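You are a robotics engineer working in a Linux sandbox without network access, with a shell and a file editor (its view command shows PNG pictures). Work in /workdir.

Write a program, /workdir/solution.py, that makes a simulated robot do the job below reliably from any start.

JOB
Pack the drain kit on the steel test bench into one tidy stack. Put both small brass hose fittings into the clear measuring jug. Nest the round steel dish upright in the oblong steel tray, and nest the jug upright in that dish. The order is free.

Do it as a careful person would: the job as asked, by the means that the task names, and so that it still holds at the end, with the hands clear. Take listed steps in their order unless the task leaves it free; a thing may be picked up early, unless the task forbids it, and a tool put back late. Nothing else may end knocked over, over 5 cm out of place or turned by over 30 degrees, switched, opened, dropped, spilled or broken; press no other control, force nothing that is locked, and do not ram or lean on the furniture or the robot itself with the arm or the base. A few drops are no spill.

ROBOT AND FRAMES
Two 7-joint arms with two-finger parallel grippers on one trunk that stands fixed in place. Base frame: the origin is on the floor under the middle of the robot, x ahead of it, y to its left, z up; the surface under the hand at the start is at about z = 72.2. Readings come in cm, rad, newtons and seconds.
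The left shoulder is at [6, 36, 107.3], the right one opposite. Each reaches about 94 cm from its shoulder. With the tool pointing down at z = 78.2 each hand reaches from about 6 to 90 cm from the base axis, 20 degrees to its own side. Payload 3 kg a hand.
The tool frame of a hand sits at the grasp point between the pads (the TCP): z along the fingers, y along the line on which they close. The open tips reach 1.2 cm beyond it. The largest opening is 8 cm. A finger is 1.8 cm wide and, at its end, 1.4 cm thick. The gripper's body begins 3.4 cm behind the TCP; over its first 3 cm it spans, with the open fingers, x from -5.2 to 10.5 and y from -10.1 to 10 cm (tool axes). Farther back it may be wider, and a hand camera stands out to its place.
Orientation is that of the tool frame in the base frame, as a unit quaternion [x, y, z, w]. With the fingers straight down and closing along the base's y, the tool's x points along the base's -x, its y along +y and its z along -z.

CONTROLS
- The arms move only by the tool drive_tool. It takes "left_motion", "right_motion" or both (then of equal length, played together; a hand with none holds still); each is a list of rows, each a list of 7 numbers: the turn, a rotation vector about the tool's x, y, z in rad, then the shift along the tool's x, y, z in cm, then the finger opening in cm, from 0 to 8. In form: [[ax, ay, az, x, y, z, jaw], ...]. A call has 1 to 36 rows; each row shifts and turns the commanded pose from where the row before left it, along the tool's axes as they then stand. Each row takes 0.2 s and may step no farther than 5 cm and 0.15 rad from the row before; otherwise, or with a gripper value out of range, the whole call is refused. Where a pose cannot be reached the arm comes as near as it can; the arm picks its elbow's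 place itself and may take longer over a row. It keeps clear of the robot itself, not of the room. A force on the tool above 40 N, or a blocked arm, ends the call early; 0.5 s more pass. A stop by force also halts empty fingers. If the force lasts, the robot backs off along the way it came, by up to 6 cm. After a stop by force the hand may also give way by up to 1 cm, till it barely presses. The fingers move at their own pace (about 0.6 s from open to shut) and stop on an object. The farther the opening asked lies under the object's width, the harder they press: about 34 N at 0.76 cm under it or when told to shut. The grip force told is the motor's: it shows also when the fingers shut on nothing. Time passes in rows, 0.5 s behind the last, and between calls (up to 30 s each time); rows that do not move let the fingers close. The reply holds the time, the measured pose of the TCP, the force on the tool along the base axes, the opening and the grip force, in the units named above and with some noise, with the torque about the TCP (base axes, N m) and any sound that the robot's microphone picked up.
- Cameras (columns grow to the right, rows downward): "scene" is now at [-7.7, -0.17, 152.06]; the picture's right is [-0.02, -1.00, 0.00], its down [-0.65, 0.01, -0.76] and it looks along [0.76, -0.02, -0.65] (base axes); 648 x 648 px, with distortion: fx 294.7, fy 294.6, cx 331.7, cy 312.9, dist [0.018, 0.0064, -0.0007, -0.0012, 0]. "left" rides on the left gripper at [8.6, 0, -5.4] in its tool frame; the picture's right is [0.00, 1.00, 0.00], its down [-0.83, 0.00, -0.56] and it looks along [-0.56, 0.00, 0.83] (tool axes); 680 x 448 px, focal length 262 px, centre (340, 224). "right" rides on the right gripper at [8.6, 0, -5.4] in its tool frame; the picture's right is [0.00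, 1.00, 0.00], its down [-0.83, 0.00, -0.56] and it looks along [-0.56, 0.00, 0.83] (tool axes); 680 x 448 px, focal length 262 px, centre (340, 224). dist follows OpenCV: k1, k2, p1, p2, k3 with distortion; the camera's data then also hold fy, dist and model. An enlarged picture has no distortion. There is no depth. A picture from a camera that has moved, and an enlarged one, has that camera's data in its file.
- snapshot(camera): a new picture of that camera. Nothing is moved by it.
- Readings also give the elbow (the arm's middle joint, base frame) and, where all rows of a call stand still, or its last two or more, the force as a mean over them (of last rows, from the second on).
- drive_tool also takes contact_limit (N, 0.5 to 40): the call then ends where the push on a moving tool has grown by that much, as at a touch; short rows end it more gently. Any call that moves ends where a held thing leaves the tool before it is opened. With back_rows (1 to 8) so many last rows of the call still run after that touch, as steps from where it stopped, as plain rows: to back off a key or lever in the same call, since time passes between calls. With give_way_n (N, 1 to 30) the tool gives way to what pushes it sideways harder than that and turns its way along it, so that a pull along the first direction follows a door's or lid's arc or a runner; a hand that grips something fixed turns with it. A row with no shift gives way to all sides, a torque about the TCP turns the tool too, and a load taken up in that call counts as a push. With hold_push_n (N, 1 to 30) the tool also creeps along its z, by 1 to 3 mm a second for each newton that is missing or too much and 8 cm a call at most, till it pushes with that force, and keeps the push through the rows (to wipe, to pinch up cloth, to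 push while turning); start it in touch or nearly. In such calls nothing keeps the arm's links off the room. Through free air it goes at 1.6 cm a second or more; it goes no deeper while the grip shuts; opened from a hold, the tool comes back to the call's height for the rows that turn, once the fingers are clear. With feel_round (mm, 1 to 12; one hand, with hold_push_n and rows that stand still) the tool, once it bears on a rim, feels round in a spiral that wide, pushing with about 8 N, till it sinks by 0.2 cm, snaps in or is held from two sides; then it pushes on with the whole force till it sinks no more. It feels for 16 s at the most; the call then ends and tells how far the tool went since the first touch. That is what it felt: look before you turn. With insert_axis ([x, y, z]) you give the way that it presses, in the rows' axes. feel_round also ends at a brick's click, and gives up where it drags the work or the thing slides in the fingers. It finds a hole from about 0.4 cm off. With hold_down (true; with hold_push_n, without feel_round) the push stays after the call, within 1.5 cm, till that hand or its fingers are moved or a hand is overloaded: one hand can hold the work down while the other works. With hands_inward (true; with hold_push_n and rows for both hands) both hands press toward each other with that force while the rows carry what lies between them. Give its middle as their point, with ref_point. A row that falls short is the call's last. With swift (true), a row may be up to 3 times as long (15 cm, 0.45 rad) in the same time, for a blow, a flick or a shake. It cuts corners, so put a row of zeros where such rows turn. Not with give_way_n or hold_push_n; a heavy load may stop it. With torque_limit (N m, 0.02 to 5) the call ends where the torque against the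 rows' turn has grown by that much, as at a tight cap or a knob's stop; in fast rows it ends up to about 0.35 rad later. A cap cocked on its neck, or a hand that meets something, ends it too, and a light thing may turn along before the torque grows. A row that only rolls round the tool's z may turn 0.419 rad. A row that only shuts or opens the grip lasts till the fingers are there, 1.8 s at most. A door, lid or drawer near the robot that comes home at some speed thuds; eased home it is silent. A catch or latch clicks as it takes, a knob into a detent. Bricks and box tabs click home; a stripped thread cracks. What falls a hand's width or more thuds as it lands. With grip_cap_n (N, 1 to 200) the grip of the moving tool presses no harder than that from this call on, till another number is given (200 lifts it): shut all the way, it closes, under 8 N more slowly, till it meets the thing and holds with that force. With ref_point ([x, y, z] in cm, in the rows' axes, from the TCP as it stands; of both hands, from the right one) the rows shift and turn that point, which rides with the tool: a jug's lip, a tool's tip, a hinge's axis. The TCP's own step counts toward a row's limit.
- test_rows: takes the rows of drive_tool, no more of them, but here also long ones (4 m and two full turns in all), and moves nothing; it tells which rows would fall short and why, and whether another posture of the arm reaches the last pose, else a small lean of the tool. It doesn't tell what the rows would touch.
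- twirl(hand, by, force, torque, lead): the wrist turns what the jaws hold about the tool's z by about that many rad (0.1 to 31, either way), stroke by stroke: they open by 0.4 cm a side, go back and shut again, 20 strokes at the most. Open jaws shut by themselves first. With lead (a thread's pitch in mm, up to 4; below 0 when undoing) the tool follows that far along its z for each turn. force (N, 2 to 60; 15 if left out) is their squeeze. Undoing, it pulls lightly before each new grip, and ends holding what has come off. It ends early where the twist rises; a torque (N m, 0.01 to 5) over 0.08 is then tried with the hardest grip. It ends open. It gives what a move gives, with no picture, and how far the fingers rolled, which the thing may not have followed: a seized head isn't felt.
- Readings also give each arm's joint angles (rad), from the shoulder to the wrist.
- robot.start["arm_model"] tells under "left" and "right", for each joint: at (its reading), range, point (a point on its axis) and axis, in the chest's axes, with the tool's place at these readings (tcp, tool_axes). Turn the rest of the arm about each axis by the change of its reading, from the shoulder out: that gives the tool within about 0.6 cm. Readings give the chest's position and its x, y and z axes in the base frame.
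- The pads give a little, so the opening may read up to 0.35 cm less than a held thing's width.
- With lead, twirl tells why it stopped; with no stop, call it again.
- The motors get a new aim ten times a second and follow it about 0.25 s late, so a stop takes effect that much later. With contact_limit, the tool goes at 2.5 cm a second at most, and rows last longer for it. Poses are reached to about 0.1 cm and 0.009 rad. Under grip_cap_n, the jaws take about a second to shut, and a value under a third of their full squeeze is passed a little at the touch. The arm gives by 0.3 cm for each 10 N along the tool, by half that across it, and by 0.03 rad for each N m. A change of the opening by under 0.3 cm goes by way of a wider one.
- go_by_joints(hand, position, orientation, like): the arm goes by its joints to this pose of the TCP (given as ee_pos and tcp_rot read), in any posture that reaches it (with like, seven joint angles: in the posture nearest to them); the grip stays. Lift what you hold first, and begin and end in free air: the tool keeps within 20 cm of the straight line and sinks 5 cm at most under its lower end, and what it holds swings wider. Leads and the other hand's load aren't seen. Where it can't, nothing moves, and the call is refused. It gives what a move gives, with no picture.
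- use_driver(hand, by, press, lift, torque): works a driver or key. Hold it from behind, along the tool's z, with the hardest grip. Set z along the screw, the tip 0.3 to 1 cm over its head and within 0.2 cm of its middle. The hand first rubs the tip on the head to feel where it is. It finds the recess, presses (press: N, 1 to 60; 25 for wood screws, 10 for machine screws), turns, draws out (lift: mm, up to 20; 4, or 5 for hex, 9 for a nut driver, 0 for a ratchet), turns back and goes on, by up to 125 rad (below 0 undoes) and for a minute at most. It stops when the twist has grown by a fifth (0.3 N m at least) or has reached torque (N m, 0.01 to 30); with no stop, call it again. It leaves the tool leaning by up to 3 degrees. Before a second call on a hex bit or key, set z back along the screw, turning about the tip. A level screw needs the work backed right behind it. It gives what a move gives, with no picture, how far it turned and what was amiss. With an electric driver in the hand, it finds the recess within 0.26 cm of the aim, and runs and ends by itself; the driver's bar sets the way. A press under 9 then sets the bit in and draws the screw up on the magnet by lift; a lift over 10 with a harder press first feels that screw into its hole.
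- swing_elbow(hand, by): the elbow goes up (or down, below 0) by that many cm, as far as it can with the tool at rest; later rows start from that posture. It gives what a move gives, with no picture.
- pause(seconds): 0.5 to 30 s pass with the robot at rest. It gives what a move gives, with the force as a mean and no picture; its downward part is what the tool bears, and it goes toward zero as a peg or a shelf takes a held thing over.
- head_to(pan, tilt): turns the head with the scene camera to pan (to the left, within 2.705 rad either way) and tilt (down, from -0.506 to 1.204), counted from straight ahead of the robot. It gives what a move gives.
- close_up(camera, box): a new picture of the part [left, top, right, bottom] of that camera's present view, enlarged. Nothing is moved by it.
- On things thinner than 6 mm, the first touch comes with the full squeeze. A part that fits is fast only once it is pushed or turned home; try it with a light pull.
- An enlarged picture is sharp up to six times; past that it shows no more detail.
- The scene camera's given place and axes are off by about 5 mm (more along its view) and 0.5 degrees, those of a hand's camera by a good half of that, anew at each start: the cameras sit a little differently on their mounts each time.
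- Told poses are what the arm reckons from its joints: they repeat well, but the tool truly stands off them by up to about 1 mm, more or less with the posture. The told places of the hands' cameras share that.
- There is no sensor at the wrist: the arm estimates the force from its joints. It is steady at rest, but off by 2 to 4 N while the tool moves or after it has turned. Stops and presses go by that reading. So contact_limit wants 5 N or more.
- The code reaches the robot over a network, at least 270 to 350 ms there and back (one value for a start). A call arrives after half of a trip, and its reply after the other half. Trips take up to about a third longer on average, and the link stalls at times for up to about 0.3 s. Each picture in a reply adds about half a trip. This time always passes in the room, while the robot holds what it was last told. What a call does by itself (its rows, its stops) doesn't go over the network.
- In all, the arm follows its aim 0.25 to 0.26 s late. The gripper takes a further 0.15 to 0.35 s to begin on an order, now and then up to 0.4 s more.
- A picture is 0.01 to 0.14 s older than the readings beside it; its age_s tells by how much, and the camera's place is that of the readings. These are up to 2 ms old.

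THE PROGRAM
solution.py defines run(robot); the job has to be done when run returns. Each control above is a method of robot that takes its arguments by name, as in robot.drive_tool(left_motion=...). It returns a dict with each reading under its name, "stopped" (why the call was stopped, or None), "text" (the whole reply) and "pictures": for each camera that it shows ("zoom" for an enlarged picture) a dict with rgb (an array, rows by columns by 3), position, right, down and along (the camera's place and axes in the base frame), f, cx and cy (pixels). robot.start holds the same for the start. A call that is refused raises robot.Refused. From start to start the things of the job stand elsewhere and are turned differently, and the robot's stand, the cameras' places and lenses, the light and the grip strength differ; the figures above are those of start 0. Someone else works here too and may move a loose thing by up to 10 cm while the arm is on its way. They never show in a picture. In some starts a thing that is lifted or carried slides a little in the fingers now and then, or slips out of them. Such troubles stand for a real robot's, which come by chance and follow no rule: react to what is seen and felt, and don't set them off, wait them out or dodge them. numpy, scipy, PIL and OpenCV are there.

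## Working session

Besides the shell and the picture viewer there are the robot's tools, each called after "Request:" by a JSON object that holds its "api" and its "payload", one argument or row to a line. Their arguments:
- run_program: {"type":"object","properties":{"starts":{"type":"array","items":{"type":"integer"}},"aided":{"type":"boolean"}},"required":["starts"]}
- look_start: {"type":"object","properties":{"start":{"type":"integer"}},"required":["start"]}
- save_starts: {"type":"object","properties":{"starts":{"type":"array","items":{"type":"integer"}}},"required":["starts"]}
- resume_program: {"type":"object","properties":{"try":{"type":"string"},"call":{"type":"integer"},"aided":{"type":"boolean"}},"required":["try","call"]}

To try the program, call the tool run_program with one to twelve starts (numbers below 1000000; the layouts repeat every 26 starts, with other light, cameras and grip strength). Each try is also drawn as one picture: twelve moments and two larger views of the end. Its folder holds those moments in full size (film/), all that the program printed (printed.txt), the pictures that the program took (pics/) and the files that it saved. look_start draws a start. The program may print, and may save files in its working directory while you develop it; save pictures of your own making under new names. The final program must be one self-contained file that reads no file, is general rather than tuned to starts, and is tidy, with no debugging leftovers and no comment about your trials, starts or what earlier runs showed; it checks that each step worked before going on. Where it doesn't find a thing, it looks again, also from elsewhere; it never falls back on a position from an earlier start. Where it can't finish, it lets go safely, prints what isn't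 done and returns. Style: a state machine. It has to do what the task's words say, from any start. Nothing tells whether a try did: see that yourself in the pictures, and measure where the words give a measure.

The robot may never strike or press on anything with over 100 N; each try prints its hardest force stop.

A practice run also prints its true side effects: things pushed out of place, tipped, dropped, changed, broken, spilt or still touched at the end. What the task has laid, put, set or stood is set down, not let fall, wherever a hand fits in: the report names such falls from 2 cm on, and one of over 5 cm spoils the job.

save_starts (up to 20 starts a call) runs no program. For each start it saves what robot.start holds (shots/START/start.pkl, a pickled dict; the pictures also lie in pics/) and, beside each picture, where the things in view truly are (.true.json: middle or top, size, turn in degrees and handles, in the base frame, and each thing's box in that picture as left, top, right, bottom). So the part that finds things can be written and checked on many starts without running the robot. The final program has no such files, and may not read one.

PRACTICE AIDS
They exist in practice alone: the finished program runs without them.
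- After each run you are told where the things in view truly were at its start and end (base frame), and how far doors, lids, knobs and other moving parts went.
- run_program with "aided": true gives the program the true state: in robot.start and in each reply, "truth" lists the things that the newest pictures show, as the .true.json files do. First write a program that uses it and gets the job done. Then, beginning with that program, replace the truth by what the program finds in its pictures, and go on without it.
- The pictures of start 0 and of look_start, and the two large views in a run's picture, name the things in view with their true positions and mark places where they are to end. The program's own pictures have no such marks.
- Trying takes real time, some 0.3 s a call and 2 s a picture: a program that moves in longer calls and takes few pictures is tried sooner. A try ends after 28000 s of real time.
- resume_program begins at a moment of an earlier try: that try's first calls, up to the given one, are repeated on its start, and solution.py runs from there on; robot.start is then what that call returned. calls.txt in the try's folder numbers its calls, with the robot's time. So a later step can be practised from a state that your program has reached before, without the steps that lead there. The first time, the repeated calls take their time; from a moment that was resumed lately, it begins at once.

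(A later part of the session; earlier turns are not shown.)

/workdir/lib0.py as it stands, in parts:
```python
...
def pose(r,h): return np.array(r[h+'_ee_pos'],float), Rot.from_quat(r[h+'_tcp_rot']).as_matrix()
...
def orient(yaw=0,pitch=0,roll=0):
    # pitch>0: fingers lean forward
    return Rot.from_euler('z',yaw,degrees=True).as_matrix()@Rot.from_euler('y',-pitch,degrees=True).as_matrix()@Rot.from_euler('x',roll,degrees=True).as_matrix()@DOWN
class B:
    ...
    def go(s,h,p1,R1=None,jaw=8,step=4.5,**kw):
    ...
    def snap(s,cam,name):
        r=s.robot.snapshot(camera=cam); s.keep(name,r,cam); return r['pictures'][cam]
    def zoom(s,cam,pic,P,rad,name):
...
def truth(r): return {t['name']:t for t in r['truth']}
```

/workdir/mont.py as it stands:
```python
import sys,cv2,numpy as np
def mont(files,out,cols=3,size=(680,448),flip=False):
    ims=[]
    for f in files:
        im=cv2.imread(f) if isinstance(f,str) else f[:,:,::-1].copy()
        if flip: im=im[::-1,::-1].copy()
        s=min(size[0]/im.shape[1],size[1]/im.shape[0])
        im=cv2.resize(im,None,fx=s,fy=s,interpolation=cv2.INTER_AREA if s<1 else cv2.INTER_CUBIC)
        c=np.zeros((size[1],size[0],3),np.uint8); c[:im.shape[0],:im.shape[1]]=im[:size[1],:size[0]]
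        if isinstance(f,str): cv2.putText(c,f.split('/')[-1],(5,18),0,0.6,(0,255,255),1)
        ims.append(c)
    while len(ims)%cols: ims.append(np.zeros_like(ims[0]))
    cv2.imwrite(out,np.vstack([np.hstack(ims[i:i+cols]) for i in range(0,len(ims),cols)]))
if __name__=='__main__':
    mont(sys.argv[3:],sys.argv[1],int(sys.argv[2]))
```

View /workdir/v/a.png

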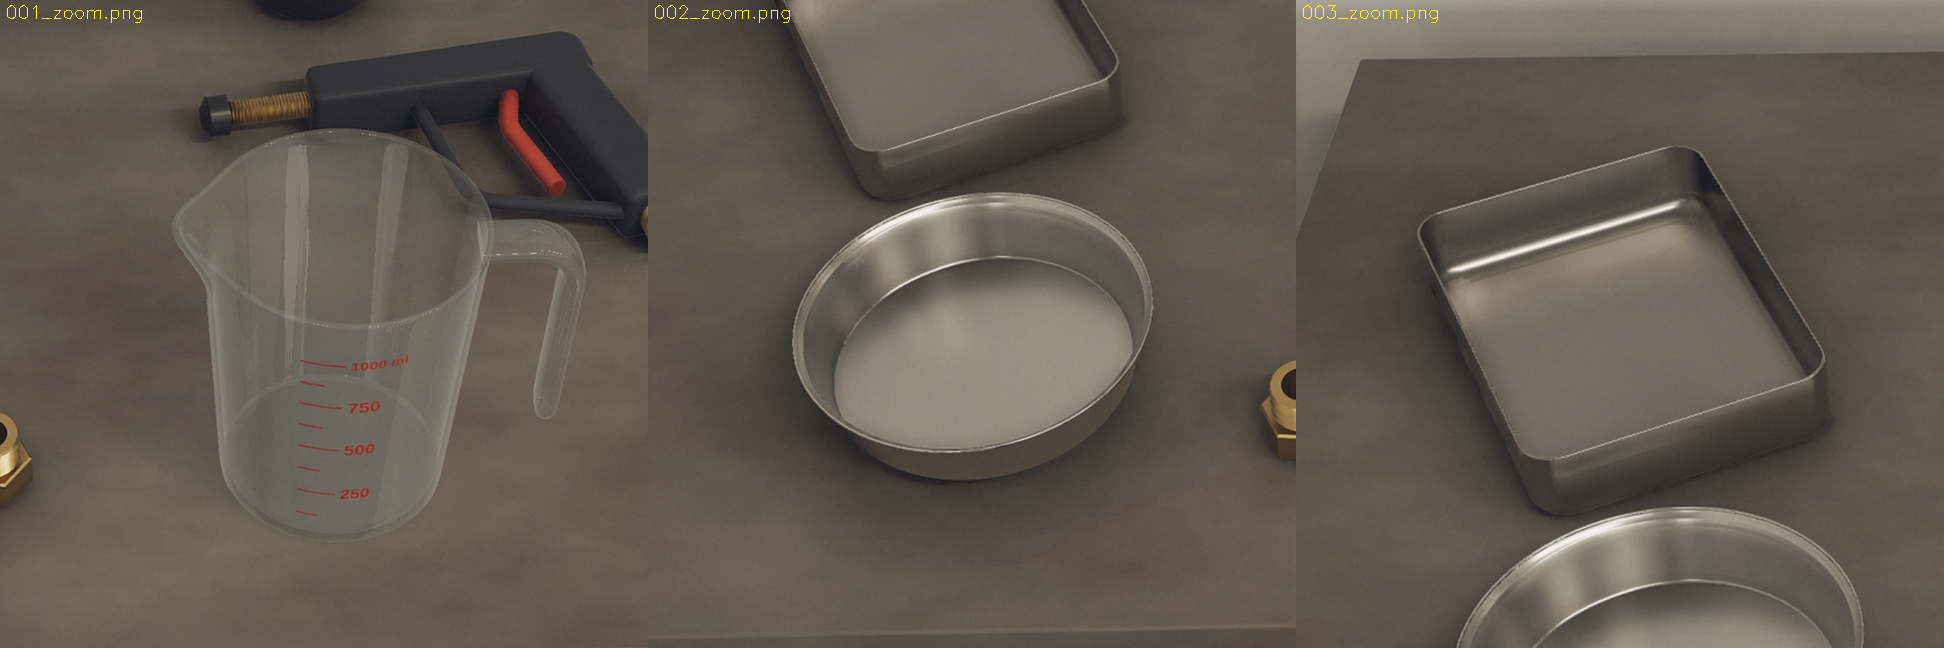

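View /workdir/v/b.png

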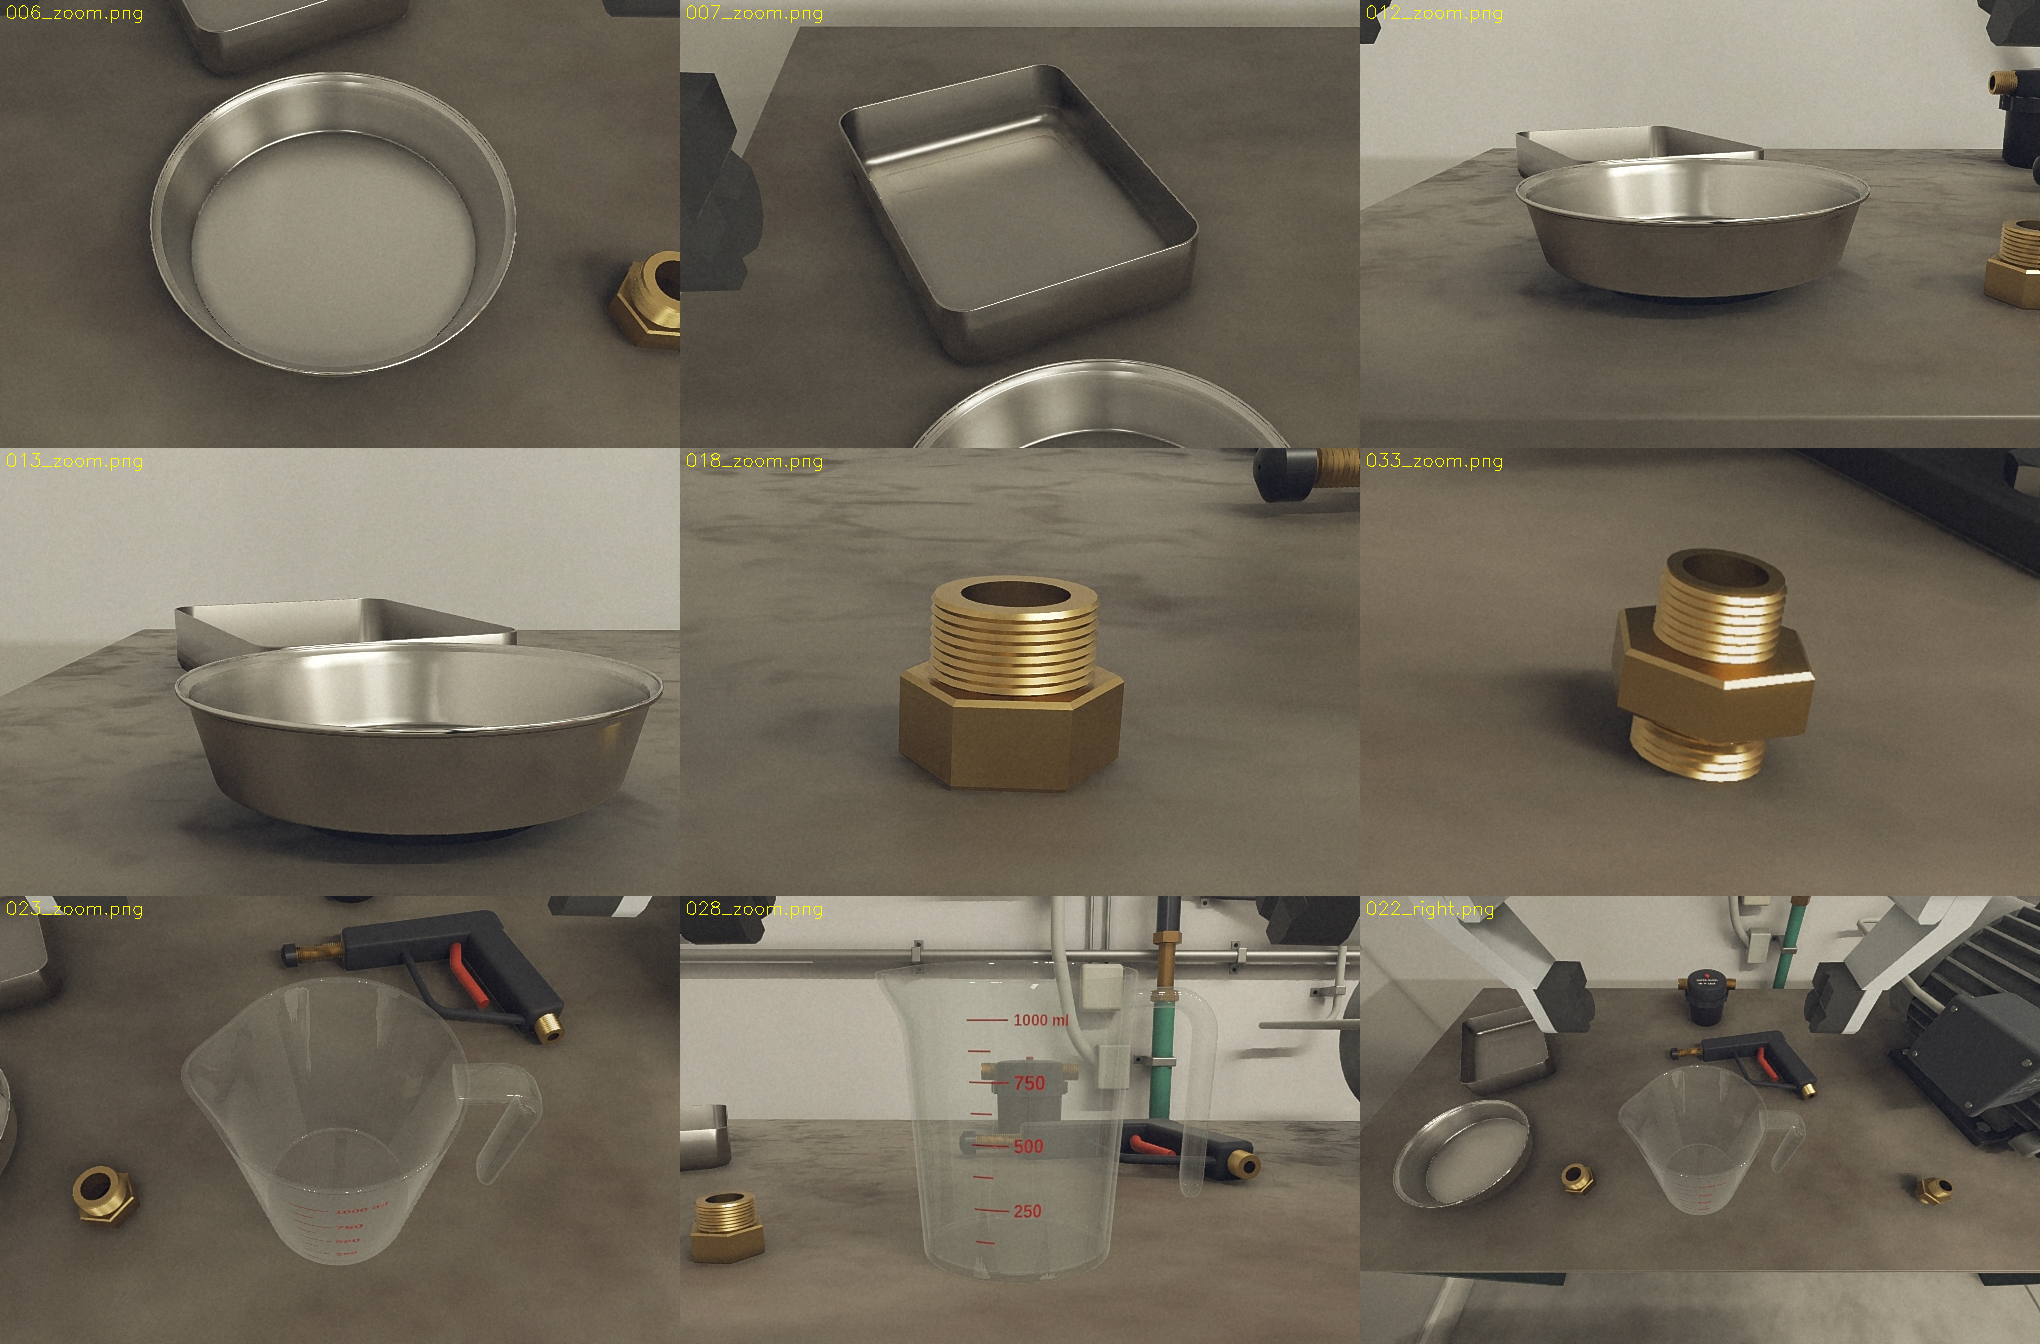

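```bash
cd /workdir; cat > ov.py <<'E'
import pickle,cv2,numpy as np
def proj(pic,P):
    d=np.asarray(P,float)-pic['position']; z=d@pic['along']
    x=(d@pic['right'])/z; y=(d@pic['down'])/z
    if 'dist' in pic:
        k1,k2,p1,p2,k3=pic['dist']; r2=x*x+y*y; g=1+k1*r2+k2*r2**2+k3*r2**3
        x,y=x*g+2*p1*x*y+p2*(r2+2*x*x), y*g+p1*(r2+2*y*y)+2*p2*x*y
    return np.stack([pic['cx']+pic['f']*x,pic['cy']+pic.get('fy',pic['f'])*y],-1)
def back(pic,uv,z):
    uv=np.asarray(uv,float)
    d=pic['along']+((uv[...,0]-pic['cx'])/pic['f'])[...,None]*pic['right']+((uv[...,1]-pic['cy'])/pic.get('fy',pic['f']))[...,None]*pic['down']
    return pic['position']+d*((z-pic['position'][2])/d[...,2])[...,None]
def circ(c,r,z,n=72):
    a=np.linspace(0,2*np.pi,n,endpoint=False); return np.stack([c[0]+r*np.cos(a),c[1]+r*np.sin(a),z+0*a],-1)
def draw(pic,curves,s=2,flip=True,gain=1.0):
    im=cv2.resize(np.clip(pic['rgb']*gain,0,255).astype(np.uint8),None,fx=s,fy=s,interpolation=cv2.INTER_CUBIC)
    cols=[(255,0,0),(0,255,0),(0,128,255),(255,255,0),(255,0,255),(0,255,255)]
    for i,c in enumerate(curves):
        for u,v in proj(pic,c):
            if abs(u)<5000 and abs(v)<5000: cv2.circle(im,(int(round((u+.5)*s-.5)),int(round((v+.5)*s-.5))),1,cols[i%6],-1)
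    return im[::-1,::-1].copy() if flip else im
def L(f): return pickle.load(open(f,'rb'))['pic']
E
python3 -c "
from ov import *; from mont import mont
D='runs/003_start18/'
c=(64.2,20.8)
cs=[circ(c,7.4,76.3),circ(c,6.0,73.3),circ(c,4.2,72.2),circ(c,6.9,75.9)]
j=(62,-8.5)
js=[circ(j,5.9,86.7),circ(j,4.9,72.2)]
ims=[draw(L(D+'z_dish1.pkl'),cs),draw(L(D+'z_dish2.pkl'),cs),draw(L(D+'z_jug1.pkl'),js),draw(L(D+'z_jug2.pkl'),js)]
mont(ims,'v/a.png',2,(1020,672))
"
```

```text
(no output)
```

View /workdir/v/a.png

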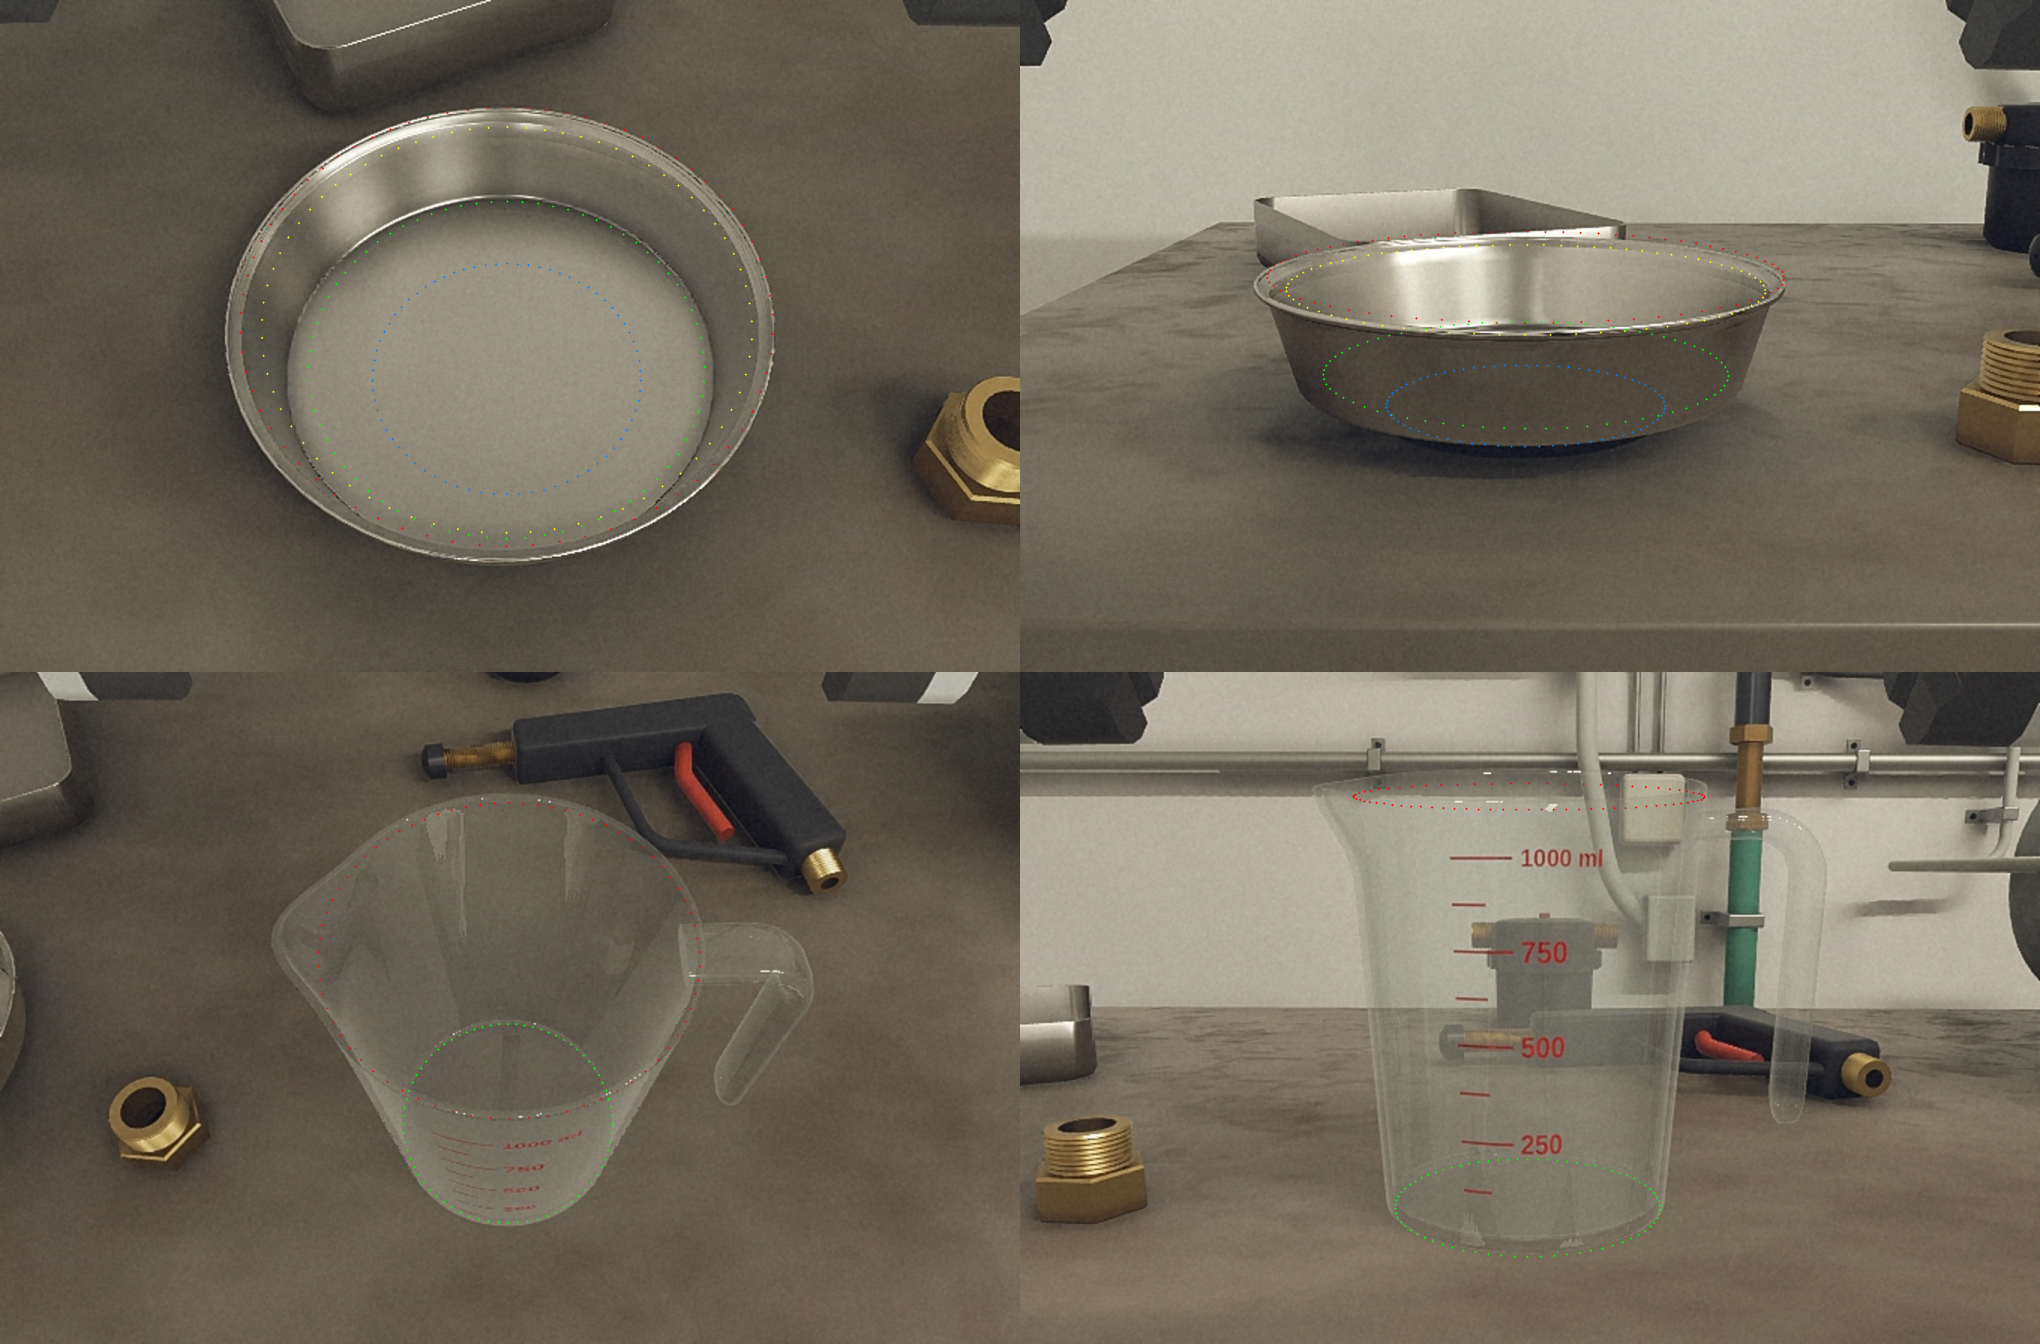

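```bash
cd /workdir; cat lib0.py > solution.py; cat >> solution.py <<'E'
def show(b,names):
    r=b.robot.snapshot(camera='scene'); T=truth(r)
    for n in names:
        if n in T: print('   ',n,{k:v for k,v in T[n].items() if k in('centre','yaw','tilt','foot_top_z','top')})
    return T
def Rz(d): return Rot.from_euler('z',d,degrees=True).as_matrix()
def run(robot):
    b=B(robot)
    T=truth(robot.start)
    D='steel parts dish'; J='measuring jug'; U='brass hose union'
    dish=np.array(T[D]['centre']); tray=np.array(T['drip tray']['top']); jug=np.array(T['jug']['top'])
    un=np.array(T[U]['centre'])
    dyaw=T[D]['yaw']; tyaw=T['drip tray']['yaw']
    turn=(tyaw+90-dyaw+90)%180-90
    print('turn',turn)
    # pinch at the -y side
    az=-90-turn/2
    u=Rz(az)@[1,0,0]
    R=orient(az+90,0,13)
    print('z axis',R[:,2],'u',u)
    g=np.array([*dish[:2],75.3])+7.0*u
    b.go('left',g-R[:,2]*12,R,jaw=3)
    b.snap('left','a')
    b.go('left',g,R,jaw=3,step=1.5,contact_limit=8)
    b.go('left',g,R,jaw=0,grip_cap_n=30)
    b.go('left',g,R,jaw=0)
    show(b,[D])
    b.go('left',g+[0,0,8],R,jaw=0,step=1.5)
    b.r=robot.pause(seconds=1); print(b.r['left_contact_force'],b.r['left_torque'])
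    T=show(b,[D]); b.snap('left','b')
    p,R=pose(b.r,'left')
    off=p-np.array(T[D]['centre'])
    R2=Rz(turn)@R
    g2=np.array([*tray[:2],74.3+8])+Rz(turn)@off
    b.go('left',g2,R2,jaw=0,step=2.5)
    T=show(b,[D,'drip tray'])
    b.go('left',g2-[0,0,7.6],R2,jaw=0,step=0.25,contact_limit=6)
    b.r=robot.pause(seconds=1); print(b.r['left_contact_force'],b.r['left_torque'])
    T=show(b,[D,'drip tray']); b.snap('left','c')
    p,R=pose(b.r,'left')
    b.go('left',p,R,jaw=2.5)
    T=show(b,[D,'drip tray'])
    b.go('left',p-R[:,2]*14,R,jaw=2.5)
    T=show(b,[D,'drip tray']); b.snap('left','d')
    # union
    R=orient((T[U]['yaw']+30)%60-30)
    g=np.array([*un[:2],74.6])
    b.go('left',g+[0,0,14],R,jaw=6)
    b.go('left',g,R,jaw=6,step=1.5,contact_limit=8)
    b.go('left',g,R,jaw=0,grip_cap_n=30)
    b.go('left',g+[0,0,20],R,jaw=0)
    b.r=robot.pause(seconds=1); print(b.r['left_contact_force'],b.r['left_torque'])
    show(b,[U]); b.snap('left','e')
    g=np.array([*jug[:2],84.2])
    b.go('left',g+[0,0,10],R,jaw=0)
    b.go('left',g,R,jaw=0,step=1.5,contact_limit=8)
    show(b,[U,J]); b.snap('left','f')
    b.go('left',g,R,jaw=4); print(b.r['text'])
    b.go('left',g+[0,0,12],R,jaw=4)
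    T=show(b,[U,J]); b.snap('left','g')
    az=T[J]['yaw']+90
    az=(az-180+90)%180-90+180
    u=Rz(az)@[1,0,0]
    R=orient(az-90,0,0)
    g=np.array([*jug[:2],85.0])+5.8*u
    b.go('left',g+[0,0,10],R,jaw=3)
    b.go('left',g,R,jaw=3,step=1.5,contact_limit=8)
    b.go('left',g,R,jaw=0,grip_cap_n=30)
    show(b,[U,J])
    b.go('left',g+[0,0,12],R,jaw=0,step=1.5)
    b.r=robot.pause(seconds=1); print(b.r['left_contact_force'],b.r['left_torque'])
    T=show(b,[U,J,D,'jug']); b.snap('left','h')
    p,R=pose(b.r,'left')
    g2=p+[*(np.array(T[D]['centre'])-T['jug']['top'])[:2],0]
    b.go('left',g2,R,jaw=0,step=2.5)
    b.go('left',g2-[0,0,11],R,jaw=0,step=0.35,contact_limit=6)
    T=show(b,[U,J,D,'jug']); b.snap('left','i')
    p,R=pose(b.r,'left')
    b.go('left',p,R,jaw=2.5)
    b.go('left',p+[0,0,10],R,jaw=2.5)
    b.go('left',[45,35,110],orient(),jaw=8)
    T=show(b,[U,J,D,'jug','drip tray'])
    b.zoom('scene',robot.start['pictures']['scene'],tray+[0,0,8],16,'end')
E
```

```text
(no output)
```

Request:
{"api": "run_program", "payload": {
  "starts": [23],
  "aided": true
}}

```text
start 23: the program ran to its end; ended at 94 s after 53 calls; force stops 0; side effects: none; picture: runs/004_start23/film.png
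truly, at the start (base frame, cm): brass hose nipple middle [45.2, -49.4, 73.9], turned -143.0 degrees; jug top [46.4, -15.3, 72.6], turned 106.0 degrees; brass hose union middle [47.9, 7.1, 73.7], turned 108.0 degrees; steel parts dish middle [54.3, 38.2, 74.3], turned 49.0 degrees; drip tray top [71.4, 14.7, 72.6], turned -123.0 degrees; measuring jug middle [46.0, -13.9, 79.4], turned 106.0 degrees; parts dish top [54.3, 38.2, 73.6], turned 49.0 degrees; black spray gun middle [65.3, -17.3, 73.8], turned -80.0 degrees; motor shaft middle [47.8, -49.4, 83.5], turned to 0.0 degrees (shut 0.0, open 360.0); drive isolator middle [88.6, -1.1, 120.9], turned to 0.0 degrees (shut 0.0, open 90.0); black filter housing middle [82.0, -11.9, 76.6], turned -90.0 degrees; steel drip tray middle [71.4, 14.7, 73.9], turned -123.0 degrees
truly, at the end (base frame, cm): brass hose nipple middle [45.2, -49.4, 73.9], turned -143.0 degrees; jug top [46.4, -15.3, 72.6], turned 106.0 degrees; brass hose union middle [46.5, -15.3, 74.1], turned 108.0 degrees; steel parts dish middle [70.6, 13.9, 75.6], turned -35.0 degrees; drip tray top [71.5, 14.9, 72.6], turned -124.0 degrees; measuring jug middle [46.0, -13.9, 79.4], turned 106.0 degrees; parts dish top [70.5, 13.8, 75.0], turned -35.0 degrees; black spray gun middle [65.3, -17.3, 73.8], turned -80.0 degrees; motor shaft middle [47.8, -49.4, 83.5], turned to 0.0 degrees (shut 0.0, open 360.0); drive isolator middle [88.6, -1.1, 120.9], turned to 0.0 degrees (shut 0.0, open 90.0); black filter housing middle [82.0, -11.9, 76.6], turned -90.0 degrees
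truly, parts that move: motor shaft turns from 0 (shut) to 360 (open) degrees: 0 at the start, 0 to 0 on the way, 0 at the end; drive isolator turns from 0 (shut) to 90 (open) degrees: 0 at the start, 0 to 0 on the way, 0 at the end
 [] t 69.5
    brass hose union {'centre': [46.5, -15.3, 74.1], 'yaw': 108.0, 'tilt': 0, 'foot_top_z': [72.6, 75.6]}
    measuring jug {'centre': [46.0, -13.9, 79.4], 'yaw': 106.0, 'tilt': 0, 'foot_top_z': [72.2, 86.7]}
go left [ 40.8 -16.9  97. ] err [ 0.03  0.32 -6.27] 0.052 None F [0.5, -2.3, -0.7] gap 0.0 14.6 pics [] t 71.0
[1.2, -2.6, -1.3] [0.25, 0.13, -0.19]
    brass hose union {'centre': [46.5, -15.3, 74.1], 'yaw': 108.0, 'tilt': 0, 'foot_top_z': [72.6, 75.6]}
    measuring jug {'centre': [46.0, -13.9, 79.4], 'yaw': 106.0, 'tilt': 0, 'foot_top_z': [72.2, 86.7]}
    steel parts dish {'centre': [70.7, 13.9, 75.6], 'yaw': -35.0, 'tilt': 14, 'foot_top_z': [71.8, 79.5]}
    jug {'top': [46.4, -15.3, 72.6], 'yaw': 106.0}
go left [65.2 12.6 90.7] err [ 0.11 -0.31  0.02] 0.003 None F [1.2, -0.4, -2.3] gap 0.0 14.8 pics [] t 77.9
go left [65.2 12.6 79.7] err [0.02 0.06 0.6 ] 0.003 stopped in row 32 (left hand): the force on the tool changed by as much as was asked; the commanded pose now lies on the row's line, as far along as the tool got F [-1.5, -0.2, 1.9] gap 0.0 15.0 pics [] t 85.3
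    brass hose union {'centre': [46.5, -15.3, 74.1], 'yaw': 108.0, 'tilt': 0, 'foot_top_z': [72.6, 75.6]}
    measuring jug {'centre': [46.0, -13.9, 79.4], 'yaw': 106.0, 'tilt': 0, 'foot_top_z': [72.2, 86.7]}
    steel parts dish {'centre': [70.7, 13.9, 75.6], 'yaw': -35.0, 'tilt': 14, 'foot_top_z': [71.8, 79.5]}
    jug {'top': [46.4, -15.3, 72.6], 'yaw': 106.0}
go left [65.2 12.7 80.3] err [-0.02 -0.05 -0.01] 0.0 None F [-2.2, -0.4, 0.8] gap 2.51 0.0 pics [] t 87.7
go left [65.2 12.7 90.3] err [-0.06  0.02  0.04] 0.0 None F [-2.1, -0.3, 1.6] gap 2.51 0.1 pics [] t 89.2
go left [ 45.  35. 110.] err [-0.15 -0.06 -0.1 ] 0.002 None F [-2.5, -1.3, 3.8] gap 8.0 0.0 pics [] t 92.8
    brass hose union {'centre': [46.5, -15.3, 74.1], 'yaw': 108.0, 'tilt': 0, 'foot_top_z': [72.6, 75.6]}
    measuring jug {'centre': [46.0, -13.9, 79.4], 'yaw': 106.0, 'tilt': 0, 'foot_top_z': [72.2, 86.7]}
    steel parts dish {'centre': [70.6, 13.9, 75.6], 'yaw': -35.0, 'tilt': 14, 'foot_top_z': [71.8, 79.5]}
    jug {'top': [46.4, -15.3, 72.6], 'yaw': 106.0}
    drip tray {'top': [71.5, 14.9, 72.6], 'yaw': -124.0}
zoom end [250, 287, 325, 363] {'position': array([ -7.61,  -0.38, 152.27]), 'right': array([-0.0435, -0.9991,  0.    ]), 'down': array([-0.6364,  0.0277, -0.7709]), 'along': array([ 0.7702, -0.0335, -0.637 ]), 'f': 2125.9, 'cx': 699.4, 'cy': 220.8, 'age_s': 0.113, 'rgb': (648, 648, 3)}
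```

```bash
cd /workdir; cut -c1-330 runs/004_start23/printed.txt | grep -v -E '^(left|right|chest|head)' ; python3 mont.py v/a.png 3 $(ls runs/004_start23/pics/*_left.png | tail -n +2 | head -8) runs/004_start23/pics/*zoom.png
```

```text
turn -82.0
z axis [-0.14758117  0.16977272 -0.97437006] u [ 0.65605903 -0.75470958  0.        ]
go left [60.7 30.9 87. ] err [ 0.01 -0.08  0.09] 0.006 None F [2.0, 0.6, -0.2] gap 3.01 0.1 pics [] t 2.0
go left [58.9 32.9 75.3] err [ 0.12  0.01 -0.06] 0.006 None F [0.1, 0.4, -0.5] gap 3.01 0.2 pics [] t 8.2
go left [58.9 32.9 75.3] err [-0.11  0.    0.06] 0.012 None F [-4.5, -1.3, -1.7] gap 0.53 21.3 pics [] t 9.7
go left [58.9 32.9 75.3] err [-0.03  0.01  0.02] 0.005 None F [-5.9, -0.7, 0.9] gap 0.57 21.4 pics [] t 10.7
    steel parts dish {'centre': [54.5, 38.1, 74.3], 'yaw': 48.0, 'tilt': 0, 'foot_top_z': [72.2, 76.5]}
go left [58.9 32.9 83.3] err [-0.03  0.08 -0.07] 0.02 None F [-2.4, -2.0, -3.9] gap 0.39 20.9 pics [] t 13.3
[-1.9, -2.2, -3.8] [0.04, -0.4, -0.16]
    steel parts dish {'centre': [54.8, 38.2, 81.3], 'yaw': 45.0, 'tilt': 8, 'foot_top_z': [77.9, 84.6]}
go left [66.8  9.9 84.2] err [-0.07  0.   -0.12] 0.007 None F [-2.0, -1.1, -0.3] gap 0.35 21.0 pics [] t 19.3
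    steel parts dish {'centre': [71.4, 14.7, 82.1], 'yaw': -39.0, 'tilt': 9, 'foot_top_z': [78.6, 85.6]}
    drip tray {'top': [71.4, 14.7, 72.6], 'yaw': -123.0}
go left [66.8  9.9 76.6] err [-0.05 -0.04  1.38] 0.031 stopped in row 28 (left hand): the force on the tool changed by as much as was asked; the commanded pose now lies on the row's line, as far along as the tool got F [1.0, -2.4, -1.4] gap 0.39 20.5 pics [] t 26.3
[-0.2, -1.8, 0.2] [0.37, -0.15, 0.17]
    steel parts dish {'centre': [71.5, 14.7, 76.4], 'yaw': -38.0, 'tilt': 6, 'foot_top_z': [73.3, 79.6]}
    drip tray {'top': [71.6, 15.0, 72.6], 'yaw': -124.0}
go left [66.8  9.9 78.1] err [-0.04  0.04  0.12] 0.003 None F [3.0, -0.1, -2.2] gap 2.53 0.0 pics [] t 31.4
    steel parts dish {'centre': [70.7, 13.9, 75.6], 'yaw': -35.0, 'tilt': 14, 'foot_top_z': [71.8, 79.5]}
    drip tray {'top': [71.6, 14.9, 72.6], 'yaw': -124.0}
go left [64.7  7.5 91.7] err [ 0.16  0.21 -0.29] 0.02 None F [2.8, -0.2, -4.5] gap 2.53 0.0 pics [] t 33.6
    steel parts dish {'centre': [70.7, 13.9, 75.6], 'yaw': -35.0, 'tilt': 14, 'foot_top_z': [71.8, 79.5]}
    drip tray {'top': [71.6, 14.9, 72.6], 'yaw': -124.0}
go left [47.9  7.1 88.6] err [-0.01 -0.1  -0.07] 0.009 None F [2.6, -0.1, -3.3] gap 6.03 0.1 pics [] t 36.6
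go left [47.9  7.1 74.6] err [-0.04  0.02  0.03] 0.005 None F [0.2, 0.5, 1.5] gap 6.03 0.1 pics [] t 43.0
go left [47.9  7.1 74.6] err [ 0.01 -0.05  0.01] 0.008 None F [0.2, 0.4, 0.6] gap 3.33 20.2 pics [] t 45.0
go left [47.9  7.1 94.6] err [-0.04  0.13 -0.06] 0.004 None F [0.1, 0.5, 0.4] gap 3.33 20.6 pics [] t 46.9
[0.9, 0.3, 0.3] [-0.11, 0.21, -0.14]
    brass hose union {'centre': [48.0, 7.2, 93.6], 'yaw': 108.0, 'tilt': 1, 'foot_top_z': [92.1, 95.2]}
go left [ 46.4 -15.3  94.2] err [-0.06  0.03  0.05] 0.002 None F [-2.5, 0.9, 0.3] gap 3.33 21.0 pics [] t 51.8
go left [ 46.4 -15.3  84.2] err [ 0.04  0.05 -0.02] 0.004 None F [-0.2, -0.8, -2.2] gap 3.33 21.2 pics [] t 56.7
    brass hose union {'centre': [46.5, -15.3, 83.0], 'yaw': 108.0, 'tilt': 1, 'foot_top_z': [81.5, 84.5]}
    measuring jug {'centre': [46.0, -13.9, 79.4], 'yaw': 106.0, 'tilt': 0, 'foot_top_z': [72.2, 86.7]}
go left [ 46.4 -15.3  84.2] err [ 0.04  0.03 -0.01] 0.006 None F [-1.2, -0.6, -1.7] gap 4.05 0.1 pics [] t 59.2
t: 59.2
go left [ 46.4 -15.3  96.2] err [-0.05 -0.06 -0.01] 0.005 None F [0.0, -2.1, -1.5] gap 4.05 0.1 pics [] t 60.6
    brass hose union {'centre': [46.5, -15.3, 74.1], 'yaw': 108.0, 'tilt': 0, 'foot_top_z': [72.6, 75.6]}
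    measuring jug {'centre': [46.0, -13.9, 79.4], 'yaw': 106.0, 'tilt': 0, 'foot_top_z': [72.2, 86.7]}
go left [ 40.8 -16.9  95. ] err [0.16 0.02 0.13] 0.06 None F [2.1, 0.4, -4.7] gap 3.04 0.0 pics [] t 66.2
go left [ 40.8 -16.9  85. ] err [0.18 0.25 8.66] 0.06 None F [-1.0, -1.8, -1.1] gap 3.04 0.1 pics [] t 67.8
go left [ 40.8 -16.9  85. ] err [0.12 0.3  5.42] 0.052 None F [0.7, -1.9, -2.2] gap 0.0 15.2 pics [] t 69.5
    brass hose union {'centre': [46.5, -15.3, 74.1], 'yaw': 108.0, 'tilt': 0, 'foot_top_z': [72.6, 75.6]}
    measuring jug {'centre': [46.0, -13.9, 79.4], 'yaw': 106.0, 'tilt': 0, 'foot_top_z': [72.2, 86.7]}
go left [ 40.8 -16.9  97. ] err [ 0.03  0.32 -6.27] 0.052 None F [0.5, -2.3, -0.7] gap 0.0 14.6 pics [] t 71.0
[1.2, -2.6, -1.3] [0.25, 0.13, -0.19]
    brass hose union {'centre': [46.5, -15.3, 74.1], 'yaw': 108.0, 'tilt': 0, 'foot_top_z': [72.6, 75.6]}
    measuring jug {'centre': [46.0, -13.9, 79.4], 'yaw': 106.0, 'tilt': 0, 'foot_top_z': [72.2, 86.7]}
    steel parts dish {'centre': [70.7, 13.9, 75.6], 'yaw': -35.0, 'tilt': 14, 'foot_top_z': [71.8, 79.5]}
    jug {'top': [46.4, -15.3, 72.6], 'yaw': 106.0}
go left [65.2 12.6 90.7] err [ 0.11 -0.31  0.02] 0.003 None F [1.2, -0.4, -2.3] gap 0.0 14.8 pics [] t 77.9
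go left [65.2 12.6 79.7] err [0.02 0.06 0.6 ] 0.003 stopped in row 32 (left hand): the force on the tool changed by as much as was asked; the commanded pose now lies on the row's line, as far along as the tool got F [-1.5, -0.2, 1.9] gap 0.0 15.0 pics [] t 85.3
    brass hose union {'centre': [46.5, -15.3, 74.1], 'yaw': 108.0, 'tilt': 0, 'foot_top_z': [72.6, 75.6]}
    measuring jug {'centre': [46.0, -13.9, 79.4], 'yaw': 106.0, 'tilt': 0, 'foot_top_z': [72.2, 86.7]}
    steel parts dish {'centre': [70.7, 13.9, 75.6], 'yaw': -35.0, 'tilt': 14, 'foot_top_z': [71.8, 79.5]}
    jug {'top': [46.4, -15.3, 72.6], 'yaw': 106.0}
go left [65.2 12.7 80.3] err [-0.02 -0.05 -0.01] 0.0 None F [-2.2, -0.4, 0.8] gap 2.51 0.0 pics [] t 87.7
go left [65.2 12.7 90.3] err [-0.06  0.02  0.04] 0.0 None F [-2.1, -0.3, 1.6] gap 2.51 0.1 pics [] t 89.2
go left [ 45.  35. 110.] err [-0.15 -0.06 -0.1 ] 0.002 None F [-2.5, -1.3, 3.8] gap 8.0 0.0 pics [] t 92.8
    brass hose union {'centre': [46.5, -15.3, 74.1], 'yaw': 108.0, 'tilt': 0, 'foot_top_z': [72.6, 75.6]}
    measuring jug {'centre': [46.0, -13.9, 79.4], 'yaw': 106.0, 'tilt': 0, 'foot_top_z': [72.2, 86.7]}
    steel parts dish {'centre': [70.6, 13.9, 75.6], 'yaw': -35.0, 'tilt': 14, 'foot_top_z': [71.8, 79.5]}
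    jug {'top': [46.4, -15.3, 72.6], 'yaw': 106.0}
    drip tray {'top': [71.5, 14.9, 72.6], 'yaw': -124.0}
zoom end [250, 287, 325, 363] {'position': array([ -7.61,  -0.38, 152.27]), 'right': array([-0.0435, -0.9991,  0.    ]), 'down': array([-0.6364,  0.0277, -0.7709]), 'along': array([ 0.7702, -0.0335, -0.637 ]), 'f': 2125.9, 'cx': 699.4, 'cy': 220.8, 'age_s': 0.113, 'rgb': (648, 648, 3)}
```

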